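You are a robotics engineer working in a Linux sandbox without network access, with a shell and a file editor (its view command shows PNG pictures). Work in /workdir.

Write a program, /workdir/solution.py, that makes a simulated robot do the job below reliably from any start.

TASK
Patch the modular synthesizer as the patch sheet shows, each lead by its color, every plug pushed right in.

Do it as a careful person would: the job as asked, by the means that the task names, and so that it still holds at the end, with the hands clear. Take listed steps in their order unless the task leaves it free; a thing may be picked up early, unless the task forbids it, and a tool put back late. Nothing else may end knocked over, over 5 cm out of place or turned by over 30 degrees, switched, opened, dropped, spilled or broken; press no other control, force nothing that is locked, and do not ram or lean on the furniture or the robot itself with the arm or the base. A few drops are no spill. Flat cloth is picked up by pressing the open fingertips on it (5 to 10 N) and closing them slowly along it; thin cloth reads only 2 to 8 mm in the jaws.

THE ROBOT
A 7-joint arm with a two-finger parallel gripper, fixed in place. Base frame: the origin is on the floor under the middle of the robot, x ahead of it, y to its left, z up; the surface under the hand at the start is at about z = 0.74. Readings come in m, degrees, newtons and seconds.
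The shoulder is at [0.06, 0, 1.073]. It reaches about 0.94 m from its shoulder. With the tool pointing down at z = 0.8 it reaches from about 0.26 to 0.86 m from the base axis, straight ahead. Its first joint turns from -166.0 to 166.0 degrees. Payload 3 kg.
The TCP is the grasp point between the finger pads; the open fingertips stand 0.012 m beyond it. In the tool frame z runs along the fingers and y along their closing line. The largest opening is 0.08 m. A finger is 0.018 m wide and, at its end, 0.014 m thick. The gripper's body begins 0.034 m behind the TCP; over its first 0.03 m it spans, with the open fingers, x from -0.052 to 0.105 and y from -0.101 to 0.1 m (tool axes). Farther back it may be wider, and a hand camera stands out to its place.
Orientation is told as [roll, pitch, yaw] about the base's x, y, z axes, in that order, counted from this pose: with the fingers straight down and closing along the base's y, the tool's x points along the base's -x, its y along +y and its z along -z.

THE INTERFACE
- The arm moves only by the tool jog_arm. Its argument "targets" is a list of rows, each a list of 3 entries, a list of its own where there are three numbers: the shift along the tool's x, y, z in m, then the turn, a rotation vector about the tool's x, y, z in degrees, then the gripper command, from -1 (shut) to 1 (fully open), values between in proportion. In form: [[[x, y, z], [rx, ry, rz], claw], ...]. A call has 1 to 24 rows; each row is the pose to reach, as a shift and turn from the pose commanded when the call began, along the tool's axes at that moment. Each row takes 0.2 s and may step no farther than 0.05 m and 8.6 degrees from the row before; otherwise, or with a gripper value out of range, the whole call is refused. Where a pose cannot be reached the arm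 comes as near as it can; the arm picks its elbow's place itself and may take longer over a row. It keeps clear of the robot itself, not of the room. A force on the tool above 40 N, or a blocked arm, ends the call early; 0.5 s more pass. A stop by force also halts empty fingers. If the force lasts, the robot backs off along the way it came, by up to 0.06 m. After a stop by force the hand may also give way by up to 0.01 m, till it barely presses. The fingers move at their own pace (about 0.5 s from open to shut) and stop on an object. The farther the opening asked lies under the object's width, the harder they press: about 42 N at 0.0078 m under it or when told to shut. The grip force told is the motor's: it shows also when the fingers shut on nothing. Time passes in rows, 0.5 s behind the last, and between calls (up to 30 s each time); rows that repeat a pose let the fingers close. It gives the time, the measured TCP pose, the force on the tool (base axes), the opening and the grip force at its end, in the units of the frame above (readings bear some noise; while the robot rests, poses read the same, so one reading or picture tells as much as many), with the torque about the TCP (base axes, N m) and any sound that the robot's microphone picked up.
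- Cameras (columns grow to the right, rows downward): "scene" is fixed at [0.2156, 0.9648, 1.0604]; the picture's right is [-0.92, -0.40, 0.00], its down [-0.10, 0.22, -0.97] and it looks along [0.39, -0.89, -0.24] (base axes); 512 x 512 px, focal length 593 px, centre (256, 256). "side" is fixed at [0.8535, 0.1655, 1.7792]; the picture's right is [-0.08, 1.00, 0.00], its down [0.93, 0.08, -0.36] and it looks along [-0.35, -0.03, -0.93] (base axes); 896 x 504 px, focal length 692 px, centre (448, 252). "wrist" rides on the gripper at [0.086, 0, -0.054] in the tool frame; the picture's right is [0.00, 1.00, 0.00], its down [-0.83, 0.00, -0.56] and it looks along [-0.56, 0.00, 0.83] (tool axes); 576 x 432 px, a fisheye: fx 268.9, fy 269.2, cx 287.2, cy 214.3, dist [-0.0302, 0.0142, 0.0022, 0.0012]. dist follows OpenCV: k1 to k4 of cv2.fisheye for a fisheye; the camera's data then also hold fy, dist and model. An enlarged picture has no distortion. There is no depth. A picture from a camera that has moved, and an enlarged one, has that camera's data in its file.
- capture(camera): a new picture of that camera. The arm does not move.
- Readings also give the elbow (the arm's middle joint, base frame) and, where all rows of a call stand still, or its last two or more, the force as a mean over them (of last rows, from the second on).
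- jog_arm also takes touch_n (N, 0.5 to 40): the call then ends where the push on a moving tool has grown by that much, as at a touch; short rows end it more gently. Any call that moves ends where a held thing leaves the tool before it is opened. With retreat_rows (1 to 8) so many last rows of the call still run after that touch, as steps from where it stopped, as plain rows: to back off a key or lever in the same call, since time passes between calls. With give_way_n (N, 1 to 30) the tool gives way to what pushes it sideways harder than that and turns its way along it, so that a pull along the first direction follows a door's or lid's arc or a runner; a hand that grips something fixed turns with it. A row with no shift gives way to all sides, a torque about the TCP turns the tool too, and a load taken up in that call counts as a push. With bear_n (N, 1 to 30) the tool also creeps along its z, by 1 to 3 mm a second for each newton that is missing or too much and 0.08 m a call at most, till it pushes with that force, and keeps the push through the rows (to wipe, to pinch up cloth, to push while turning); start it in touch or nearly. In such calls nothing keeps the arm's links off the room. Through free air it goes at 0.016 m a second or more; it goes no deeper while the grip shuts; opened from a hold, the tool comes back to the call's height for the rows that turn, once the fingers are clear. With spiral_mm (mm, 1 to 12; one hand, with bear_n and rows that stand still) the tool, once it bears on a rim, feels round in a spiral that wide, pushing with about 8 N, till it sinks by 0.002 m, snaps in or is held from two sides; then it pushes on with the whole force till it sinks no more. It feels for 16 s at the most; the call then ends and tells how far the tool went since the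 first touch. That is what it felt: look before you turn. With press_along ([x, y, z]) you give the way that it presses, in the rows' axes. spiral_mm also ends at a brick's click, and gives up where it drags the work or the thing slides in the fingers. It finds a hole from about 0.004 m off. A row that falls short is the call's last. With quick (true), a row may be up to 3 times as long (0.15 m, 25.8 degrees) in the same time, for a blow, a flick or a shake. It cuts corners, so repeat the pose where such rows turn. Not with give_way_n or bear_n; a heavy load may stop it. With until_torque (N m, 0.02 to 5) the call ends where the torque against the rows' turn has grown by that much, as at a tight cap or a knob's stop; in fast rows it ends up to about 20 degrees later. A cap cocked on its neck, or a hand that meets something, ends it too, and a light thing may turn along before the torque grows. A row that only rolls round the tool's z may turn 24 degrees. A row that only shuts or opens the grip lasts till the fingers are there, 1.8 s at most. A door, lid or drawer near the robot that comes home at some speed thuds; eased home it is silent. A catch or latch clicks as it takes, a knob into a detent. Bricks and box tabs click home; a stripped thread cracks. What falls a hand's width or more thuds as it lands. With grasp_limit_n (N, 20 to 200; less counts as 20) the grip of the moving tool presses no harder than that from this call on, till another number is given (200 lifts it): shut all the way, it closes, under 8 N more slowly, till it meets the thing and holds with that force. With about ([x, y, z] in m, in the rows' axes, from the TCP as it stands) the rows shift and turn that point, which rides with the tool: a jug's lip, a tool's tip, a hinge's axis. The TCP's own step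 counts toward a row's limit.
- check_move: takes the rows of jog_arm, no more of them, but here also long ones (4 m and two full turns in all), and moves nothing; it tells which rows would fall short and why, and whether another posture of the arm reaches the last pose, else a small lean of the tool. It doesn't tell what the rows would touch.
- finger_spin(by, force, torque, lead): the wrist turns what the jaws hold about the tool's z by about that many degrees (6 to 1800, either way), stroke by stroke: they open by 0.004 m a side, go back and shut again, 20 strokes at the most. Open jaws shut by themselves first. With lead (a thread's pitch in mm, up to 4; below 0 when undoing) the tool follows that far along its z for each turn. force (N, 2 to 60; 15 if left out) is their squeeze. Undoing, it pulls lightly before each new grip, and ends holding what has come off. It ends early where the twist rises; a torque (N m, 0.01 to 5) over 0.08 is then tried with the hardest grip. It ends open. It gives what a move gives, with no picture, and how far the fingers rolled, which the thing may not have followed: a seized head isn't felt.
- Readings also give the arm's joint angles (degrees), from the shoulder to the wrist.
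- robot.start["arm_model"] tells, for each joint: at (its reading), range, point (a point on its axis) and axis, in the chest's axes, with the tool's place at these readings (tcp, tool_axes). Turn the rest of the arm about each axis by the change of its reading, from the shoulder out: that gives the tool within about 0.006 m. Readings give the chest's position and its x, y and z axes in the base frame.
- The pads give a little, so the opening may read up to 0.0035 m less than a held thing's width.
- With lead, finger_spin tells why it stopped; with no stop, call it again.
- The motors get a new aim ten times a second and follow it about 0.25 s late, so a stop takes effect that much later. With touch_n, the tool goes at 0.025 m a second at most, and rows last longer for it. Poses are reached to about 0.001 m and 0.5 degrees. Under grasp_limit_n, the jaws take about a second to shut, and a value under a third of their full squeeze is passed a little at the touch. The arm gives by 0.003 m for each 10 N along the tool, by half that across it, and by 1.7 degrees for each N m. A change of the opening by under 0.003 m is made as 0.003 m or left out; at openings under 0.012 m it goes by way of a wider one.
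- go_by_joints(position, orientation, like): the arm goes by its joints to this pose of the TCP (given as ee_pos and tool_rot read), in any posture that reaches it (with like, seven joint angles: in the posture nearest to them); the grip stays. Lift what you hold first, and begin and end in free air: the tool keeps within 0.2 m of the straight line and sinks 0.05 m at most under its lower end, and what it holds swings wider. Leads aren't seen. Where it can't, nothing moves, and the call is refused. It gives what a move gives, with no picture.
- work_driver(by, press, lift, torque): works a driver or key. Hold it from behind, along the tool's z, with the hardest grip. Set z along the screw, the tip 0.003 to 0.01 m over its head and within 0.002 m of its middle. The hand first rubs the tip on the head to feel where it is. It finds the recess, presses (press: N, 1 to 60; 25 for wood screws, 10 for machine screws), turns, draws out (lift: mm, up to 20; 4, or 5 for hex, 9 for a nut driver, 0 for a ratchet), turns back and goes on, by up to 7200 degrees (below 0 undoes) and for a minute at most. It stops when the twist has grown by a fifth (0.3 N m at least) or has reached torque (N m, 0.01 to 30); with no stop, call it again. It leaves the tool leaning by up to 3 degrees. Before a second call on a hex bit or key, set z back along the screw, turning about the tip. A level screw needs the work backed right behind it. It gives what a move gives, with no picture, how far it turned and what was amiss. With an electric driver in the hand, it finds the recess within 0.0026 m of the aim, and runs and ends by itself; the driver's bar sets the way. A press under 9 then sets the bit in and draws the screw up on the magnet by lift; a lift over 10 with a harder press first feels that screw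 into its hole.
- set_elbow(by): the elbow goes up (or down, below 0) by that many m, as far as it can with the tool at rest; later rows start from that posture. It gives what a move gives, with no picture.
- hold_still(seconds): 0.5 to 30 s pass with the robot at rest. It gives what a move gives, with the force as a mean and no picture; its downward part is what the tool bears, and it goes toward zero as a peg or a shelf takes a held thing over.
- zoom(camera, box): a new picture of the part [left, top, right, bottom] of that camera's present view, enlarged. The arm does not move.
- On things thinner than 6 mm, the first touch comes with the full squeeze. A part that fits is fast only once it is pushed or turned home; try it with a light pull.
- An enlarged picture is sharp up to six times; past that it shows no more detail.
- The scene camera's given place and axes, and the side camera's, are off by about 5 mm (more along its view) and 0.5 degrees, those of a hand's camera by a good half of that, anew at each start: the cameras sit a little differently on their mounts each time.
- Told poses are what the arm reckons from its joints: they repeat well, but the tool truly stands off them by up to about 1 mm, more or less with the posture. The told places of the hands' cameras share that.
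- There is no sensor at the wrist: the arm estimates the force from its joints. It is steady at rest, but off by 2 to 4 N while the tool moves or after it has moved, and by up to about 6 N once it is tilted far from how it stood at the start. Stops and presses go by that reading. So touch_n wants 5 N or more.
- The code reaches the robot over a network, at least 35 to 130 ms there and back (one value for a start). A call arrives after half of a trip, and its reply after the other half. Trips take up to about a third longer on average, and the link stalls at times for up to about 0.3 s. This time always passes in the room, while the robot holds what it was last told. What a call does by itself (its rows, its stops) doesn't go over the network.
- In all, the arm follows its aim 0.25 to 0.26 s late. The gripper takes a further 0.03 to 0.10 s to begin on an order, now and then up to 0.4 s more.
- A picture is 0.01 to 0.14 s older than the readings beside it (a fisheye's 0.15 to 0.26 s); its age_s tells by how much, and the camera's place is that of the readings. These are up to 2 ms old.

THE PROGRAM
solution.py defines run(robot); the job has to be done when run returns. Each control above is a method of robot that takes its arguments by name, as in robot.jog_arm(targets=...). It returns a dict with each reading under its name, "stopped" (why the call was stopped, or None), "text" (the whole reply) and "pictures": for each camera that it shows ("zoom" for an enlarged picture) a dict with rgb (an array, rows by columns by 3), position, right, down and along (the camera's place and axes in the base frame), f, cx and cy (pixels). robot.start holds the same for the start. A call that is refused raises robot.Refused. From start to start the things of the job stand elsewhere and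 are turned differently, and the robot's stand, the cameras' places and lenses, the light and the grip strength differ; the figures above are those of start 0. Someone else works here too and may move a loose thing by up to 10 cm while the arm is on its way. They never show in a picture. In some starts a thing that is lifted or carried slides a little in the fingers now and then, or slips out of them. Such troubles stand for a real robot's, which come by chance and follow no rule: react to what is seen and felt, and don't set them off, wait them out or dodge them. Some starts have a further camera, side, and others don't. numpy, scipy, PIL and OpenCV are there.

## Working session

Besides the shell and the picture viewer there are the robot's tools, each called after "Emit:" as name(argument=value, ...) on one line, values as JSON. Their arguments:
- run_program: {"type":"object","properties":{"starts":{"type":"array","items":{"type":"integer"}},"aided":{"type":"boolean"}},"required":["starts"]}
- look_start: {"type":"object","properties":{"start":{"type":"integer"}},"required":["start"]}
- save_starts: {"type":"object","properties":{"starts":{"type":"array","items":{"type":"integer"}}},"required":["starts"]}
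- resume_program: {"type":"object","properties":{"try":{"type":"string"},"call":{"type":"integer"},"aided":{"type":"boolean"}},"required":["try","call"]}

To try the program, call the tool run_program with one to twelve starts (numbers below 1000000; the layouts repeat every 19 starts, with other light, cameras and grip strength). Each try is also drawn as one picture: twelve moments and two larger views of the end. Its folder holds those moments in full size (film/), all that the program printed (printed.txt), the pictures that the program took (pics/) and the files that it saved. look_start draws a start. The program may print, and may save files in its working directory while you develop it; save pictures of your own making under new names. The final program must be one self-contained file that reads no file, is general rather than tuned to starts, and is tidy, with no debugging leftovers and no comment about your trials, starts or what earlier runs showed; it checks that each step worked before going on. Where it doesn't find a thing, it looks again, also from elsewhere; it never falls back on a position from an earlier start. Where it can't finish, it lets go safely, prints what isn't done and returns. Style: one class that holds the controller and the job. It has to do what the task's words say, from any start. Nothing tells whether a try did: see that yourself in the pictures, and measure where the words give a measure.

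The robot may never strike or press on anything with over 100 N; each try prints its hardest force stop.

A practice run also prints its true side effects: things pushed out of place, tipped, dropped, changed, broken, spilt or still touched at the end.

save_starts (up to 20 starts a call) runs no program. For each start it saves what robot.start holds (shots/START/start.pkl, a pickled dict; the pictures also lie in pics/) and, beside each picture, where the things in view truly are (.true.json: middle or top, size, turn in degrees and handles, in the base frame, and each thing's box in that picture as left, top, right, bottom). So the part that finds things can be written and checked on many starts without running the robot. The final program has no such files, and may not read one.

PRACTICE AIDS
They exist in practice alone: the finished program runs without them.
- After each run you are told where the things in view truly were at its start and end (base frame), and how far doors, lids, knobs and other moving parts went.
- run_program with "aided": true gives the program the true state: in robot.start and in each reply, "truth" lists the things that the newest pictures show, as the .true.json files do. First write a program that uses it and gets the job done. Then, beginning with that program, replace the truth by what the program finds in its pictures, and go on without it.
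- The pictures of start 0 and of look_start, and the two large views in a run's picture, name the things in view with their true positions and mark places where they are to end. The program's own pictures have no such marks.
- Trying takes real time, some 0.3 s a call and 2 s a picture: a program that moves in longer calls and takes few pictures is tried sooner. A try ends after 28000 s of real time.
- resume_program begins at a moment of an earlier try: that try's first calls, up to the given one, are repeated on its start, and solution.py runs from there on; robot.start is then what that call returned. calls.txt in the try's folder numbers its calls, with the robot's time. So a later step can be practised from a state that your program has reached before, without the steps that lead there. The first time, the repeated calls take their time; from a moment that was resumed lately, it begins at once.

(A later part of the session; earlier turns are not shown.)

Emit:
run_program(starts=[114,115,116,117,118,120,121,122,123,124,126,129])

```text
start 114: the program ran to its end; ended at 1088 s after 805 calls; force stops 0; side effects: none; picture: runs/053_start114/film.png
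truly, at the start (base frame, m): yellow patch lead middle [0.513, 0.004, 0.743]; yellow patch plug middle [0.415, -0.041, 0.746], turned -56.0 degrees; yellow patch plug middle [0.436, -0.072, 0.746], turned -56.0 degrees; green patch lead middle [0.605, 0.535, 0.743]; green patch plug middle [0.498, 0.52, 0.746], turned -72.0 degrees; green patch plug middle [0.51, 0.484, 0.746], turned -72.0 degrees; red patch lead middle [0.657, -0.258, 0.743]; red patch plug middle [0.563, -0.204, 0.746], turned -109.0 degrees; red patch plug middle [0.55, -0.24, 0.746], turned -109.0 degrees; blue patch lead middle [0.521, 0.394, 0.743]; blue patch plug middle [0.415, 0.375, 0.746], turned -70.0 degrees; blue patch plug middle [0.428, 0.34, 0.746], turned -70.0 degrees; purple patch lead middle [0.529, -0.263, 0.743]; purple patch plug middle [0.421, -0.254, 0.746], turned -60.0 degrees; purple patch plug middle [0.439, -0.287, 0.746], turned -60.0 degrees; modular synthesizer middle [0.587, 0.16, 0.77], turned -85.0 degrees
truly, at the end (base frame, m): yellow patch lead middle [0.613, 0.333, 0.849]; yellow patch plug middle [0.577, 0.255, 0.798], turned -42.0 degrees; yellow patch plug middle [0.573, 0.331, 0.798], turned -78.0 degrees; green patch lead middle [0.595, 0.229, 0.853]; green patch plug middle [0.535, 0.291, 0.798], turned 164.0 degrees; green patch plug middle [0.542, 0.177, 0.798], turned -86.0 degrees; red patch lead middle [0.642, 0.169, 0.842]; red patch plug middle [0.579, 0.217, 0.798], turned -85.0 degrees; red patch plug middle [0.586, 0.104, 0.798], turned -13.0 degrees; blue patch lead middle [0.646, 0.05, 0.822]; blue patch plug middle [0.589, 0.066, 0.798], turned -62.0 degrees; blue patch plug middle [0.591, 0.028, 0.798], turned -14.0 degrees;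 purple patch lead middle [0.585, 0.06, 0.859]; purple patch plug middle [0.544, 0.139, 0.798], turned -82.0 degrees; purple patch plug middle [0.551, 0.025, 0.798], turned -85.0 degrees; modular synthesizer middle [0.583, 0.161, 0.77], turned -87.0 degrees
All leads are patched.

start 115: the program ran to its end; ended at 1138 s after 806 calls; force stops 0; side effects: none; picture: runs/053_start115/film.png
truly, at the start (base frame, m): yellow patch lead middle [0.507, -0.213, 0.743]; yellow patch plug middle [0.401, -0.185, 0.746], turned -89.0 degrees; yellow patch plug middle [0.402, -0.223, 0.746], turned -89.0 degrees; green patch lead middle [0.632, 0.409, 0.743]; green patch plug middle [0.527, 0.386, 0.746], turned -68.0 degrees; green patch plug middle [0.541, 0.351, 0.746], turned -68.0 degrees; red patch lead middle [0.559, -0.339, 0.743]; red patch plug middle [0.458, -0.302, 0.746], turned -100.0 degrees; red patch plug middle [0.451, -0.339, 0.746], turned -100.0 degrees; blue patch lead middle [0.556, 0.323, 0.743]; blue patch plug middle [0.448, 0.321, 0.746], turned -79.0 degrees; blue patch plug middle [0.455, 0.283, 0.746], turned -79.0 degrees; purple patch lead middle [0.602, -0.411, 0.743]; purple patch plug middle [0.495, -0.421, 0.746], turned -74.0 degrees; purple patch plug middle [0.505, -0.458, 0.746], turned -74.0 degrees
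truly, at the end (base frame, m): yellow patch lead middle [0.611, 0.12, 0.827]; yellow patch plug middle [0.565, 0.183, 0.798], turned 131.0 degrees; yellow patch plug middle [0.556, 0.108, 0.798], turned -109.0 degrees; green patch lead middle [0.572, 0.08, 0.85]; green patch plug middle [0.521, 0.151, 0.798], turned -177.0 degrees; green patch plug middle [0.506, 0.038, 0.798], turned -97.0 degrees; red patch lead middle [0.602, 0.003, 0.828]; red patch plug middle [0.551, 0.07, 0.798], turned -167.0 degrees; red patch plug middle [0.536, -0.043, 0.798], turned -97.0 degrees; blue patch lead middle [0.588, -0.114, 0.83]; blue patch plug middle [0.531, -0.08, 0.798], turned -74.0 degrees; blue patch plug middle [0.526, -0.118, 0.798], turned -50.0 degrees; purple patch lead middle [0.551, -0.063, 0.853]; purple patch plug middle [0.501, 0.0, 0.798], turned -107.0 degrees; purple patch plug middle [0.487, -0.113, 0.798], turned -97.0 degrees; modular synthesizer middle [0.543, 0.014, 0.77], turned -97.0 degrees
All leads are patched.

start 116: the program ran to its end; ended at 1150 s after 822 calls; force stops 0; side effects: none; picture: runs/053_start116/film.png
truly, at the start (base frame, m): yellow patch lead middle [0.593, 0.234, 0.743]; yellow patch plug middle [0.485, 0.24, 0.746], turned -57.0 degrees; yellow patch plug middle [0.506, 0.209, 0.746], turned -57.0 degrees; green patch lead middle [0.205, 0.673, 0.743]; green patch plug middle [0.099, 0.65, 0.746], turned -68.0 degrees; green patch plug middle [0.114, 0.615, 0.746], turned -68.0 degrees; red patch lead middle [0.757, 0.255, 0.743]; red patch plug middle [0.669, 0.193, 0.746], turned -45.0 degrees; red patch plug middle [0.696, 0.166, 0.746], turned -43.0 degrees; blue patch lead middle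 [0.411, 0.692, 0.743]; blue patch plug middle [0.309, 0.657, 0.746], turned -61.0 degrees; blue patch plug middle [0.327, 0.624, 0.746], turned -61.0 degrees; purple patch lead middle [0.856, 0.232, 0.743]; purple patch plug middle [0.799, 0.143, 0.746], turned -24.0 degrees; purple patch plug middle [0.828, 0.125, 0.746], turned -20.0 degrees; modular synthesizer middle [0.492, 0.445, 0.77], turned -51.0 degrees
truly, at the end (base frame, m): yellow patch lead middle [0.42, 0.499, 0.815]; yellow patch plug middle [0.381, 0.578, 0.798], turned -81.0 degrees; yellow patch plug middle [0.43, 0.519, 0.798], turned -50.0 degrees; green patch lead middle [0.45, 0.517, 0.869]; green patch plug middle [0.374, 0.523, 0.798], turned -50.0 degrees; green patch plug middle [0.447, 0.435, 0.798], turned -2.0 degrees; red patch lead middle [0.534, 0.478, 0.868]; red patch plug middle [0.454, 0.489, 0.798], turned -106.0 degrees; red patch plug middle [0.526, 0.401, 0.798], turned -40.0 degrees; blue patch lead middle [0.608, 0.399, 0.827]; blue patch plug middle [0.55, 0.372, 0.798], turned -48.0 degrees; blue patch plug middle [0.574, 0.342, 0.798], turned 37.0 degrees; purple patch lead middle [0.549, 0.38, 0.845]; purple patch plug middle [0.543, 0.317, 0.798], turned -50.0 degrees; purple patch plug middle [0.471, 0.405, 0.798], turned 156.0 degrees; modular synthesizer middle [0.49, 0.445, 0.77], turned -51.0 degrees
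All leads are patched.

start 117: the program ran to its end; ended at 1125 s after 834 calls; force stops 0; side effects: none; picture: runs/053_start117/film.png
truly, at the start (base frame, m): yellow patch lead middle [0.519, 0.175, 0.743]; yellow patch plug middle [0.444, 0.097, 0.746], turned -34.0 degrees; yellow patch plug middle [0.476, 0.076, 0.746], turned -34.0 degrees; green patch lead middle [0.243, 0.665, 0.744]; green patch plug middle [0.135, 0.659, 0.746], turned -78.0 degrees; green patch plug middle [0.145, 0.622, 0.746], turned -75.0 degrees; red patch lead middle [0.698, 0.203, 0.743]; red patch plug middle [0.63, 0.119, 0.746], turned -29.0 degrees; red patch plug middle [0.664, 0.1, 0.746], turned -29.0 degrees; blue patch lead middle [0.222, 0.607, 0.743]; blue patch plug middle [0.152, 0.525, 0.746], turned -32.0 degrees; blue patch plug middle [0.184, 0.504, 0.746], turned -31.0 degrees; purple patch lead middle [0.657, 0.057, 0.743]; purple patch plug middle [0.568, -0.009, 0.746], turned -30.0 degrees; purple patch plug middle [0.601, -0.028, 0.746], turned -30.0 degrees
truly, at the end (base frame, m): yellow patch lead middle [0.332, 0.51, 0.831]; yellow patch plug middle [0.332, 0.439, 0.798], turned -24.0 degrees; yellow patch plug middle [0.27, 0.483, 0.798], turned -33.0 degrees; green patch lead middle [0.36, 0.442, 0.849]; green patch plug middle [0.277, 0.429, 0.798], turned -127.0 degrees; green patch plug middle [0.37, 0.362, 0.798], turned -23.0 degrees; red patch lead middle [0.44, 0.436, 0.844]; red patch plug middle [0.362, 0.417, 0.798], turned -35.0 degrees; red patch plug middle [0.455, 0.351, 0.798], turned 31.0 degrees; blue patch lead middle [0.533, 0.373, 0.837]; blue patch plug middle [0.486, 0.329, 0.798], turned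 -32.0 degrees; blue patch plug middle [0.517, 0.307, 0.798], turned 54.0 degrees; purple patch lead middle [0.483, 0.342, 0.851]; purple patch plug middle [0.401, 0.34, 0.797], turned -35.0 degrees; purple patch plug middle [0.494, 0.274, 0.798], turned -36.0 degrees; modular synthesizer middle [0.409, 0.384, 0.77], turned -36.0 degrees
All leads are patched.

start 118: the program ran to its end; ended at 1063 s after 754 calls; force stops 0; side effects: none; picture: runs/053_start118/film.png
truly, at the start (base frame, m): yellow patch lead middle [0.595, -0.097, 0.743]; yellow patch plug middle [0.492, -0.063, 0.746], turned -98.0 degrees; yellow patch plug middle [0.487, -0.1, 0.746], turned -98.0 degrees; green patch lead middle [0.472, 0.575, 0.743]; green patch plug middle [0.367, 0.598, 0.746], turned -92.0 degrees; green patch plug middle [0.365, 0.561, 0.746], turned -92.0 degrees; red patch lead middle [0.432, -0.15, 0.743]; red patch plug middle [0.338, -0.096, 0.746], turned -110.0 degrees; red patch plug middle [0.325, -0.131, 0.746], turned -110.0 degrees; blue patch lead middle [0.445, 0.346, 0.743]; blue patch plug middle [0.347, 0.391, 0.746], turned -105.0 degrees; blue patch plug middle [0.337, 0.354, 0.746], turned -105.0 degrees; purple patch lead middle [0.5, -0.246, 0.743]; purple patch plug middle [0.394, -0.263, 0.746], turned -71.0 degrees; purple patch plug middle [0.406, -0.299, 0.746], turned -71.0 degrees; modular synthesizer middle [0.542, 0.184, 0.77], turned -107.0 degrees
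truly, at the end (base frame, m): yellow patch lead middle [0.633, 0.282, 0.831]; yellow patch plug middle [0.592, 0.348, 0.798], turned 158.0 degrees; yellow patch plug middle [0.57, 0.275, 0.798], turned -109.0 degrees; green patch lead middle [0.58, 0.25, 0.863]; green patch plug middle [0.543, 0.323, 0.798], turned -139.0 degrees; green patch plug middle [0.509, 0.214, 0.798], turned -106.0 degrees; red patch lead middle [0.595, 0.181, 0.828]; red patch plug middle [0.559, 0.239, 0.798], turned -107.0 degrees; red patch plug middle [0.525, 0.13, 0.798], turned 24.0 degrees; blue patch lead middle [0.569, 0.056, 0.84]; blue patch plug middle [0.514, 0.094, 0.798], turned -154.0 degrees; blue patch plug middle [0.502, 0.057, 0.798], turned -109.0 degrees; purple patch lead middle [0.537, 0.098, 0.851]; purple patch plug middle [0.498, 0.178, 0.798], turned -147.0 degrees; purple patch plug middle [0.464, 0.069, 0.798], turned -132.0 degrees; modular synthesizer middle [0.542, 0.184, 0.77], turned -107.0 degrees
purple lead: something was under the fingers
All leads are patched.

start 120: the program ran to its end; ended at 1075 s after 720 calls; force stops 0; side effects: none; picture: runs/053_start120/film.png
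truly, at the start (base frame, m): yellow patch lead middle [0.561, 0.149, 0.743]; yellow patch plug middle [0.455, 0.122, 0.746], turned -67.0 degrees; yellow patch plug middle [0.473, 0.089, 0.746], turned -67.0 degrees; green patch lead middle [0.124, 0.726, 0.743]; green patch plug middle [0.051, 0.647, 0.746], turned -32.0 degrees; green patch plug middle [0.083, 0.626, 0.746], turned -32.0 degrees; red patch lead middle [0.659, 0.178, 0.744]; red patch plug middle [0.583, 0.101, 0.746], turned -33.0 degrees; red patch plug middle [0.617, 0.077, 0.746], turned -33.0 degrees; blue patch lead middle [0.192, 0.516, 0.743]; blue patch plug middle [0.117, 0.437, 0.746], turned -33.0 degrees; blue patch plug middle [0.149, 0.417, 0.746], turned -33.0 degrees; purple patch lead middle [0.701, 0.075, 0.743]; purple patch plug middle [0.649, -0.02, 0.746], turned -19.0 degrees; purple patch plug middle [0.685, -0.032, 0.746], turned -19.0 degrees; modular synthesizer middle [0.407, 0.411, 0.77], turned -39.0 degrees
truly, at the end (base frame, m): yellow patch lead middle [0.346, 0.536, 0.832]; yellow patch plug middle [0.274, 0.518, 0.798], turned -115.0 degrees; yellow patch plug middle [0.333, 0.471, 0.798], turned -30.0 degrees; green patch lead middle [0.364, 0.461, 0.857]; green patch plug middle [0.278, 0.463, 0.798], turned -130.0 degrees; green patch plug middle [0.367, 0.392, 0.798], turned -13.0 degrees; red patch lead middle [0.448, 0.455, 0.837]; red patch plug middle [0.362, 0.447, 0.798], turned -97.0 degrees; red patch plug middle [0.451, 0.375, 0.798], turned -39.0 degrees; blue patch lead middle [0.519, 0.393, 0.83]; blue patch plug middle [0.481, 0.351, 0.798], turned -35.0 degrees; blue patch plug middle [0.51, 0.327, 0.798], turned 94.0 degrees; purple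 patch lead middle [0.481, 0.372, 0.861]; purple patch plug middle [0.396, 0.368, 0.798], turned -112.0 degrees; purple patch plug middle [0.485, 0.296, 0.798], turned -39.0 degrees; modular synthesizer middle [0.407, 0.411, 0.77], turned -39.0 degrees
All leads are patched.

start 121: the program ran to its end; ended at 979 s after 721 calls; force stops 0; side effects: none; picture: runs/053_start121/film.png
truly, at the start (base frame, m): yellow patch lead middle [0.671, -0.224, 0.743]; yellow patch plug middle [0.563, -0.22, 0.746], turned -82.0 degrees; yellow patch plug middle [0.568, -0.257, 0.746], turned -82.0 degrees; green patch lead middle [0.722, 0.382, 0.743]; green patch plug middle [0.616, 0.401, 0.746], turned -90.0 degrees; green patch plug middle [0.616, 0.363, 0.746], turned -90.0 degrees; red patch lead middle [0.67, -0.292, 0.743]; red patch plug middle [0.562, -0.296, 0.746], turned -78.0 degrees; red patch plug middle [0.57, -0.333, 0.746], turned -78.0 degrees; blue patch lead middle [0.668, 0.278, 0.743]; blue patch plug middle [0.568, 0.236, 0.746], turned -57.0 degrees; blue patch plug middle [0.588, 0.204, 0.746], turned -57.0 degrees; purple patch lead middle [0.785, -0.372, 0.743]; purple patch plug middle [0.68, -0.398, 0.746], turned -66.0 degrees; purple patch plug middle [0.696, -0.433, 0.746], turned -66.0 degrees
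truly, at the end (base frame, m): yellow patch lead middle [0.84, 0.154, 0.837]; yellow patch plug middle [0.777, 0.187, 0.798], turned -86.0 degrees; yellow patch plug middle [0.778, 0.111, 0.798], turned -13.0 degrees; green patch lead middle [0.797, 0.099, 0.852]; green patch plug middle [0.738, 0.149, 0.798], turned -88.0 degrees; green patch plug middle [0.74, 0.035, 0.798], turned 1.0 degrees; red patch lead middle [0.84, 0.013, 0.839]; red patch plug middle [0.779, 0.073, 0.798], turned -160.0 degrees; red patch plug middle [0.781, -0.041, 0.798], turned -89.0 degrees; blue patch lead middle [0.84, -0.084, 0.827]; blue patch plug middle [0.781, -0.079, 0.798], turned -85.0 degrees; blue patch plug middle [0.782, -0.117, 0.798], turned 18.0 degrees; purple patch lead middle [0.782, -0.073, 0.848]; purple patch plug middle [0.742, -0.117, 0.798], turned -88.0 degrees; purple patch plug middle [0.74, -0.003, 0.798], turned 107.0 degrees; modular synthesizer middle [0.78, 0.016, 0.77], turned -89.0 degrees
All leads are patched.

start 122: the program ran to its end; ended at 1313 s after 872 calls; force stops 0; side effects: none; picture: runs/053_start122/film.png
truly, at the start (base frame, m): yellow patch lead middle [0.455, 0.323, 0.743]; yellow patch plug middle [0.386, 0.241, 0.746], turned -30.0 degrees; yellow patch plug middle [0.418, 0.222, 0.746], turned -30.0 degrees; green patch lead middle [0.021, 0.753, 0.743]; green patch plug middle [-0.034, 0.66, 0.746], turned -21.0 degrees; green patch plug middle [0.002, 0.646, 0.746], turned -21.0 degrees; red patch lead middle [0.542, 0.142, 0.743]; red patch plug middle [0.445, 0.095, 0.746], turned -54.0 degrees; red patch plug middle [0.467, 0.064, 0.746], turned -54.0 degrees; blue patch lead middle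 [0.091, 0.626, 0.743]; blue patch plug middle [0.042, 0.529, 0.746], turned -17.0 degrees; blue patch plug middle [0.079, 0.518, 0.746], turned -17.0 degrees; purple patch lead middle [0.723, 0.143, 0.743]; purple patch plug middle [0.617, 0.123, 0.746], turned -69.0 degrees; purple patch plug middle [0.63, 0.088, 0.746], turned -69.0 degrees
truly, at the end (base frame, m): yellow patch lead middle [0.322, 0.603, 0.829]; yellow patch plug middle [0.247, 0.592, 0.798], turned -136.0 degrees; yellow patch plug middle [0.303, 0.541, 0.798], turned -43.0 degrees; green patch lead middle [0.335, 0.53, 0.856]; green patch plug middle [0.248, 0.537, 0.798], turned -149.0 degrees; green patch plug middle [0.333, 0.461, 0.798], turned -18.0 degrees; red patch lead middle [0.41, 0.526, 0.837]; red patch plug middle [0.332, 0.516, 0.798], turned -41.0 degrees; red patch plug middle [0.417, 0.44, 0.798], turned 31.0 degrees; blue patch lead middle [0.487, 0.454, 0.825]; blue patch plug middle [0.445, 0.414, 0.798], turned -39.0 degrees; blue patch plug middle [0.473, 0.389, 0.798], turned 73.0 degrees; purple patch lead middle [0.44, 0.448, 0.848]; purple patch plug middle [0.362, 0.435, 0.798], turned -30.0 degrees; purple patch plug middle [0.447, 0.36, 0.798], turned 18.0 degrees; modular synthesizer middle [0.374, 0.478, 0.77], turned -42.0 degrees
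All leads are patched.

start 123: the program ran to its end; ended at 1132 s after 820 calls; force stops 0; side effects: none; picture: runs/053_start123/film.png
truly, at the start (base frame, m): yellow patch lead middle [0.597, 0.228, 0.743]; yellow patch plug middle [0.518, 0.154, 0.746], turned -37.0 degrees; yellow patch plug middle [0.548, 0.131, 0.746], turned -37.0 degrees; green patch lead middle [0.194, 0.667, 0.744]; green patch plug middle [0.086, 0.648, 0.746], turned -71.0 degrees; green patch plug middle [0.102, 0.614, 0.746], turned -69.0 degrees; red patch lead middle [0.766, 0.178, 0.744]; red patch plug middle [0.658, 0.178, 0.746], turned -80.0 degrees; red patch plug middle [0.664, 0.14, 0.746], turned -77.0 degrees; blue patch lead middle [0.251, 0.66, 0.744]; blue patch plug middle [0.18, 0.578, 0.746], turned -32.0 degrees; blue patch plug middle [0.207, 0.561, 0.746], turned -33.0 degrees; purple patch lead middle [0.731, 0.118, 0.743]; purple patch plug middle [0.644, 0.052, 0.746], turned -43.0 degrees; purple patch plug middle [0.673, 0.028, 0.746], turned -43.0 degrees; modular synthesizer middle [0.412, 0.414, 0.77], turned -62.0 degrees
truly, at the end (base frame, m): yellow patch lead middle [0.406, 0.546, 0.835]; yellow patch plug middle [0.331, 0.564, 0.798], turned -168.0 degrees; yellow patch plug middle [0.367, 0.497, 0.798], turned -62.0 degrees; green patch lead middle [0.385, 0.486, 0.857]; green patch plug middle [0.314, 0.511, 0.798], turned 129.0 degrees; green patch plug middle [0.368, 0.411, 0.798], turned -155.0 degrees; red patch lead middle [0.467, 0.437, 0.838]; red patch plug middle [0.385, 0.464, 0.798], turned -151.0 degrees; red patch plug middle [0.44, 0.364, 0.798], turned -62.0 degrees; blue patch lead middle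 [0.514, 0.349, 0.826]; blue patch plug middle [0.458, 0.33, 0.798], turned -59.0 degrees; blue patch plug middle [0.476, 0.297, 0.798], turned 59.0 degrees; purple patch lead middle [0.466, 0.344, 0.852]; purple patch plug middle [0.386, 0.378, 0.798], turned 169.0 degrees; purple patch plug middle [0.441, 0.278, 0.798], turned -60.0 degrees; modular synthesizer middle [0.412, 0.414, 0.77], turned -62.0 degrees
All leads are patched.

start 124: the program ran to its end; ended at 1060 s after 763 calls; force stops 0; side effects: none; picture: runs/053_start124/film.png
truly, at the start (base frame, m): yellow patch lead middle [0.461, 0.369, 0.743]; yellow patch plug middle [0.358, 0.337, 0.746], turned -63.0 degrees; yellow patch plug middle [0.375, 0.303, 0.746], turned -63.0 degrees; green patch lead middle [0.049, 0.76, 0.743]; green patch plug middle [-0.061, 0.757, 0.746], turned -80.0 degrees; green patch plug middle [-0.05, 0.721, 0.746], turned -77.0 degrees; red patch lead middle [0.502, 0.288, 0.743]; red patch plug middle [0.397, 0.26, 0.746], turned -65.0 degrees; red patch plug middle [0.413, 0.226, 0.746], turned -65.0 degrees; blue patch lead middle [0.128, 0.714, 0.743]; blue patch plug middle [0.036, 0.655, 0.746], turned -51.0 degrees; blue patch plug middle [0.059, 0.632, 0.746], turned -47.0 degrees; purple patch lead middle [0.596, 0.203, 0.743]; purple patch plug middle [0.488, 0.204, 0.746], turned -80.0 degrees; purple patch plug middle [0.494, 0.167, 0.746], turned -80.0 degrees
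truly, at the end (base frame, m): yellow patch lead middle [0.303, 0.721, 0.839]; yellow patch plug middle [0.229, 0.718, 0.798], turned -138.0 degrees; yellow patch plug middle [0.274, 0.657, 0.798], turned -56.0 degrees; green patch lead middle [0.293, 0.659, 0.851]; green patch plug middle [0.219, 0.664, 0.798], turned -53.0 degrees; green patch plug middle [0.287, 0.572, 0.798], turned 68.0 degrees; red patch lead middle [0.378, 0.601, 0.827]; red patch plug middle [0.296, 0.626, 0.798], turned 174.0 degrees; red patch plug middle [0.364, 0.534, 0.798], turned -54.0 degrees; blue patch lead middle [0.45, 0.524, 0.839]; blue patch plug middle [0.386, 0.503, 0.798], turned -145.0 degrees; blue patch plug middle [0.409, 0.473, 0.798], turned -56.0 degrees; purple patch lead middle [0.385, 0.535, 0.852]; purple patch plug middle [0.309, 0.541, 0.798], turned -53.0 degrees; purple patch plug middle [0.376, 0.449, 0.798], turned 32.0 degrees; modular synthesizer middle [0.33, 0.58, 0.77], turned -54.0 degrees
All leads are patched.

start 126: the program ran to its end; ended at 1218 s after 881 calls; force stops 0; side effects: none; picture: runs/053_start126/film.png
truly, at the start (base frame, m): yellow patch lead middle [0.692, 0.234, 0.743]; yellow patch plug middle [0.59, 0.2, 0.746], turned -62.0 degrees; yellow patch plug middle [0.607, 0.167, 0.746], turned -62.0 degrees; green patch lead middle [0.159, 0.773, 0.743]; green patch plug middle [0.109, 0.678, 0.746], turned -18.0 degrees; green patch plug middle [0.145, 0.666, 0.746], turned -18.0 degrees; red patch lead middle [0.768, 0.196, 0.743]; red patch plug middle [0.669, 0.151, 0.746], turned -55.0 degrees; red patch plug middle [0.692, 0.12, 0.746], turned -56.0 degrees; blue patch lead middle [0.251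, 0.508, 0.743]; blue patch plug middle [0.183, 0.424, 0.746], turned -29.0 degrees; blue patch plug middle [0.216, 0.405, 0.746], turned -29.0 degrees; purple patch lead middle [0.687, 0.102, 0.743]; purple patch plug middle [0.604, 0.033, 0.746], turned -40.0 degrees; purple patch plug middle [0.633, 0.008, 0.746], turned -40.0 degrees; modular synthesizer middle [0.418, 0.422, 0.77], turned -52.0 degrees
truly, at the end (base frame, m): yellow patch lead middle [0.404, 0.562, 0.835]; yellow patch plug middle [0.331, 0.556, 0.798], turned -115.0 degrees; yellow patch plug middle [0.375, 0.495, 0.798], turned -54.0 degrees; green patch lead middle [0.406, 0.481, 0.852]; green patch plug middle [0.32, 0.502, 0.798], turned -149.0 degrees; green patch plug middle [0.387, 0.41, 0.798], turned -54.0 degrees; red patch lead middle [0.481, 0.449, 0.838]; red patch plug middle [0.397, 0.464, 0.798], turned -140.0 degrees; red patch plug middle [0.463, 0.371, 0.798], turned -53.0 degrees; blue patch lead middle [0.537, 0.373, 0.852]; blue patch plug middle [0.486, 0.34, 0.798], turned -84.0 degrees; blue patch plug middle [0.508, 0.309, 0.798], turned -58.0 degrees; purple patch lead middle [0.478, 0.368, 0.84]; purple patch plug middle [0.408, 0.378, 0.798], turned -102.0 degrees; purple patch plug middle [0.475, 0.286, 0.798], turned -54.0 degrees; modular synthesizer middle [0.43, 0.417, 0.77], turned -54.0 degrees
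All leads are patched.

start 129: the program ran to its end; ended at 932 s after 688 calls; force stops 0; side effects: none; picture: runs/053_start129/film.png
truly, at the start (base frame, m): yellow patch lead middle [0.633, 0.192, 0.743]; yellow patch plug middle [0.525, 0.189, 0.746], turned -78.0 degrees; yellow patch plug middle [0.533, 0.152, 0.746], turned -78.0 degrees; green patch lead middle [0.204, 0.699, 0.743]; green patch plug middle [0.108, 0.651, 0.746], turned -54.0 degrees; green patch plug middle [0.13, 0.621, 0.746], turned -54.0 degrees; red patch lead middle [0.778, 0.229, 0.744]; red patch plug middle [0.673, 0.206, 0.746], turned -66.0 degrees; red patch plug middle [0.687, 0.17, 0.746], turned -65.0 degrees; blue patch lead middle [0.277, 0.599, 0.743]; blue patch plug middle [0.182, 0.558, 0.746], turned -68.0 degrees; blue patch plug middle [0.196, 0.523, 0.746], turned -68.0 degrees; purple patch lead middle [0.788, 0.248, 0.745]; purple patch plug middle [0.746, 0.143, 0.746], turned -12.0 degrees; purple patch plug middle [0.792, 0.144, 0.746], turned -10.0 degrees; modular synthesizer middle [0.507, 0.508, 0.77], turned -38.0 degrees
truly, at the end (base frame, m): yellow patch lead middle [0.436, 0.641, 0.837]; yellow patch plug middle [0.372, 0.613, 0.798], turned -36.0 degrees; yellow patch plug middle [0.432, 0.566, 0.798], turned 46.0 degrees; green patch lead middle [0.454, 0.571, 0.862]; green patch plug middle [0.377, 0.558, 0.798], turned -38.0 degrees; green patch plug middle [0.467, 0.488, 0.798], turned 2.0 degrees; red patch lead middle [0.547, 0.553, 0.836]; red patch plug middle [0.462, 0.543, 0.798], turned -116.0 degrees; red patch plug middle [0.552, 0.473, 0.798], turned -27.0 degrees; blue patch lead middle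 [0.615, 0.496, 0.828]; blue patch plug middle [0.582, 0.449, 0.798], turned -40.0 degrees; blue patch plug middle [0.612, 0.426, 0.798], turned -39.0 degrees; purple patch lead middle [0.571, 0.469, 0.854]; purple patch plug middle [0.497, 0.465, 0.798], turned 141.0 degrees; purple patch plug middle [0.587, 0.394, 0.797], turned 78.0 degrees; modular synthesizer middle [0.507, 0.508, 0.77], turned -38.0 degrees
All leads are patched.
```

```bash
cd /workdir; cmp solution.py main.py && echo same; cp solution.py solution_final_053.py; grep -n "open(\|import time\|pickle\|truth" solution.py; ls runs/053_start126 runs/053_start126/film
```

```text
same
runs/053_start126:
calls.txt
film
film.png
pics
printed.txt
solution.py

runs/053_start126/film:
00_0s.png
01_51s.png
02_89s.png
03_141s.png
04_197s.png
05_306s.png
06_424s.png
07_612s.png
08_715s.png
09_882s.png
10_1034s.png
11_1218s.png
```

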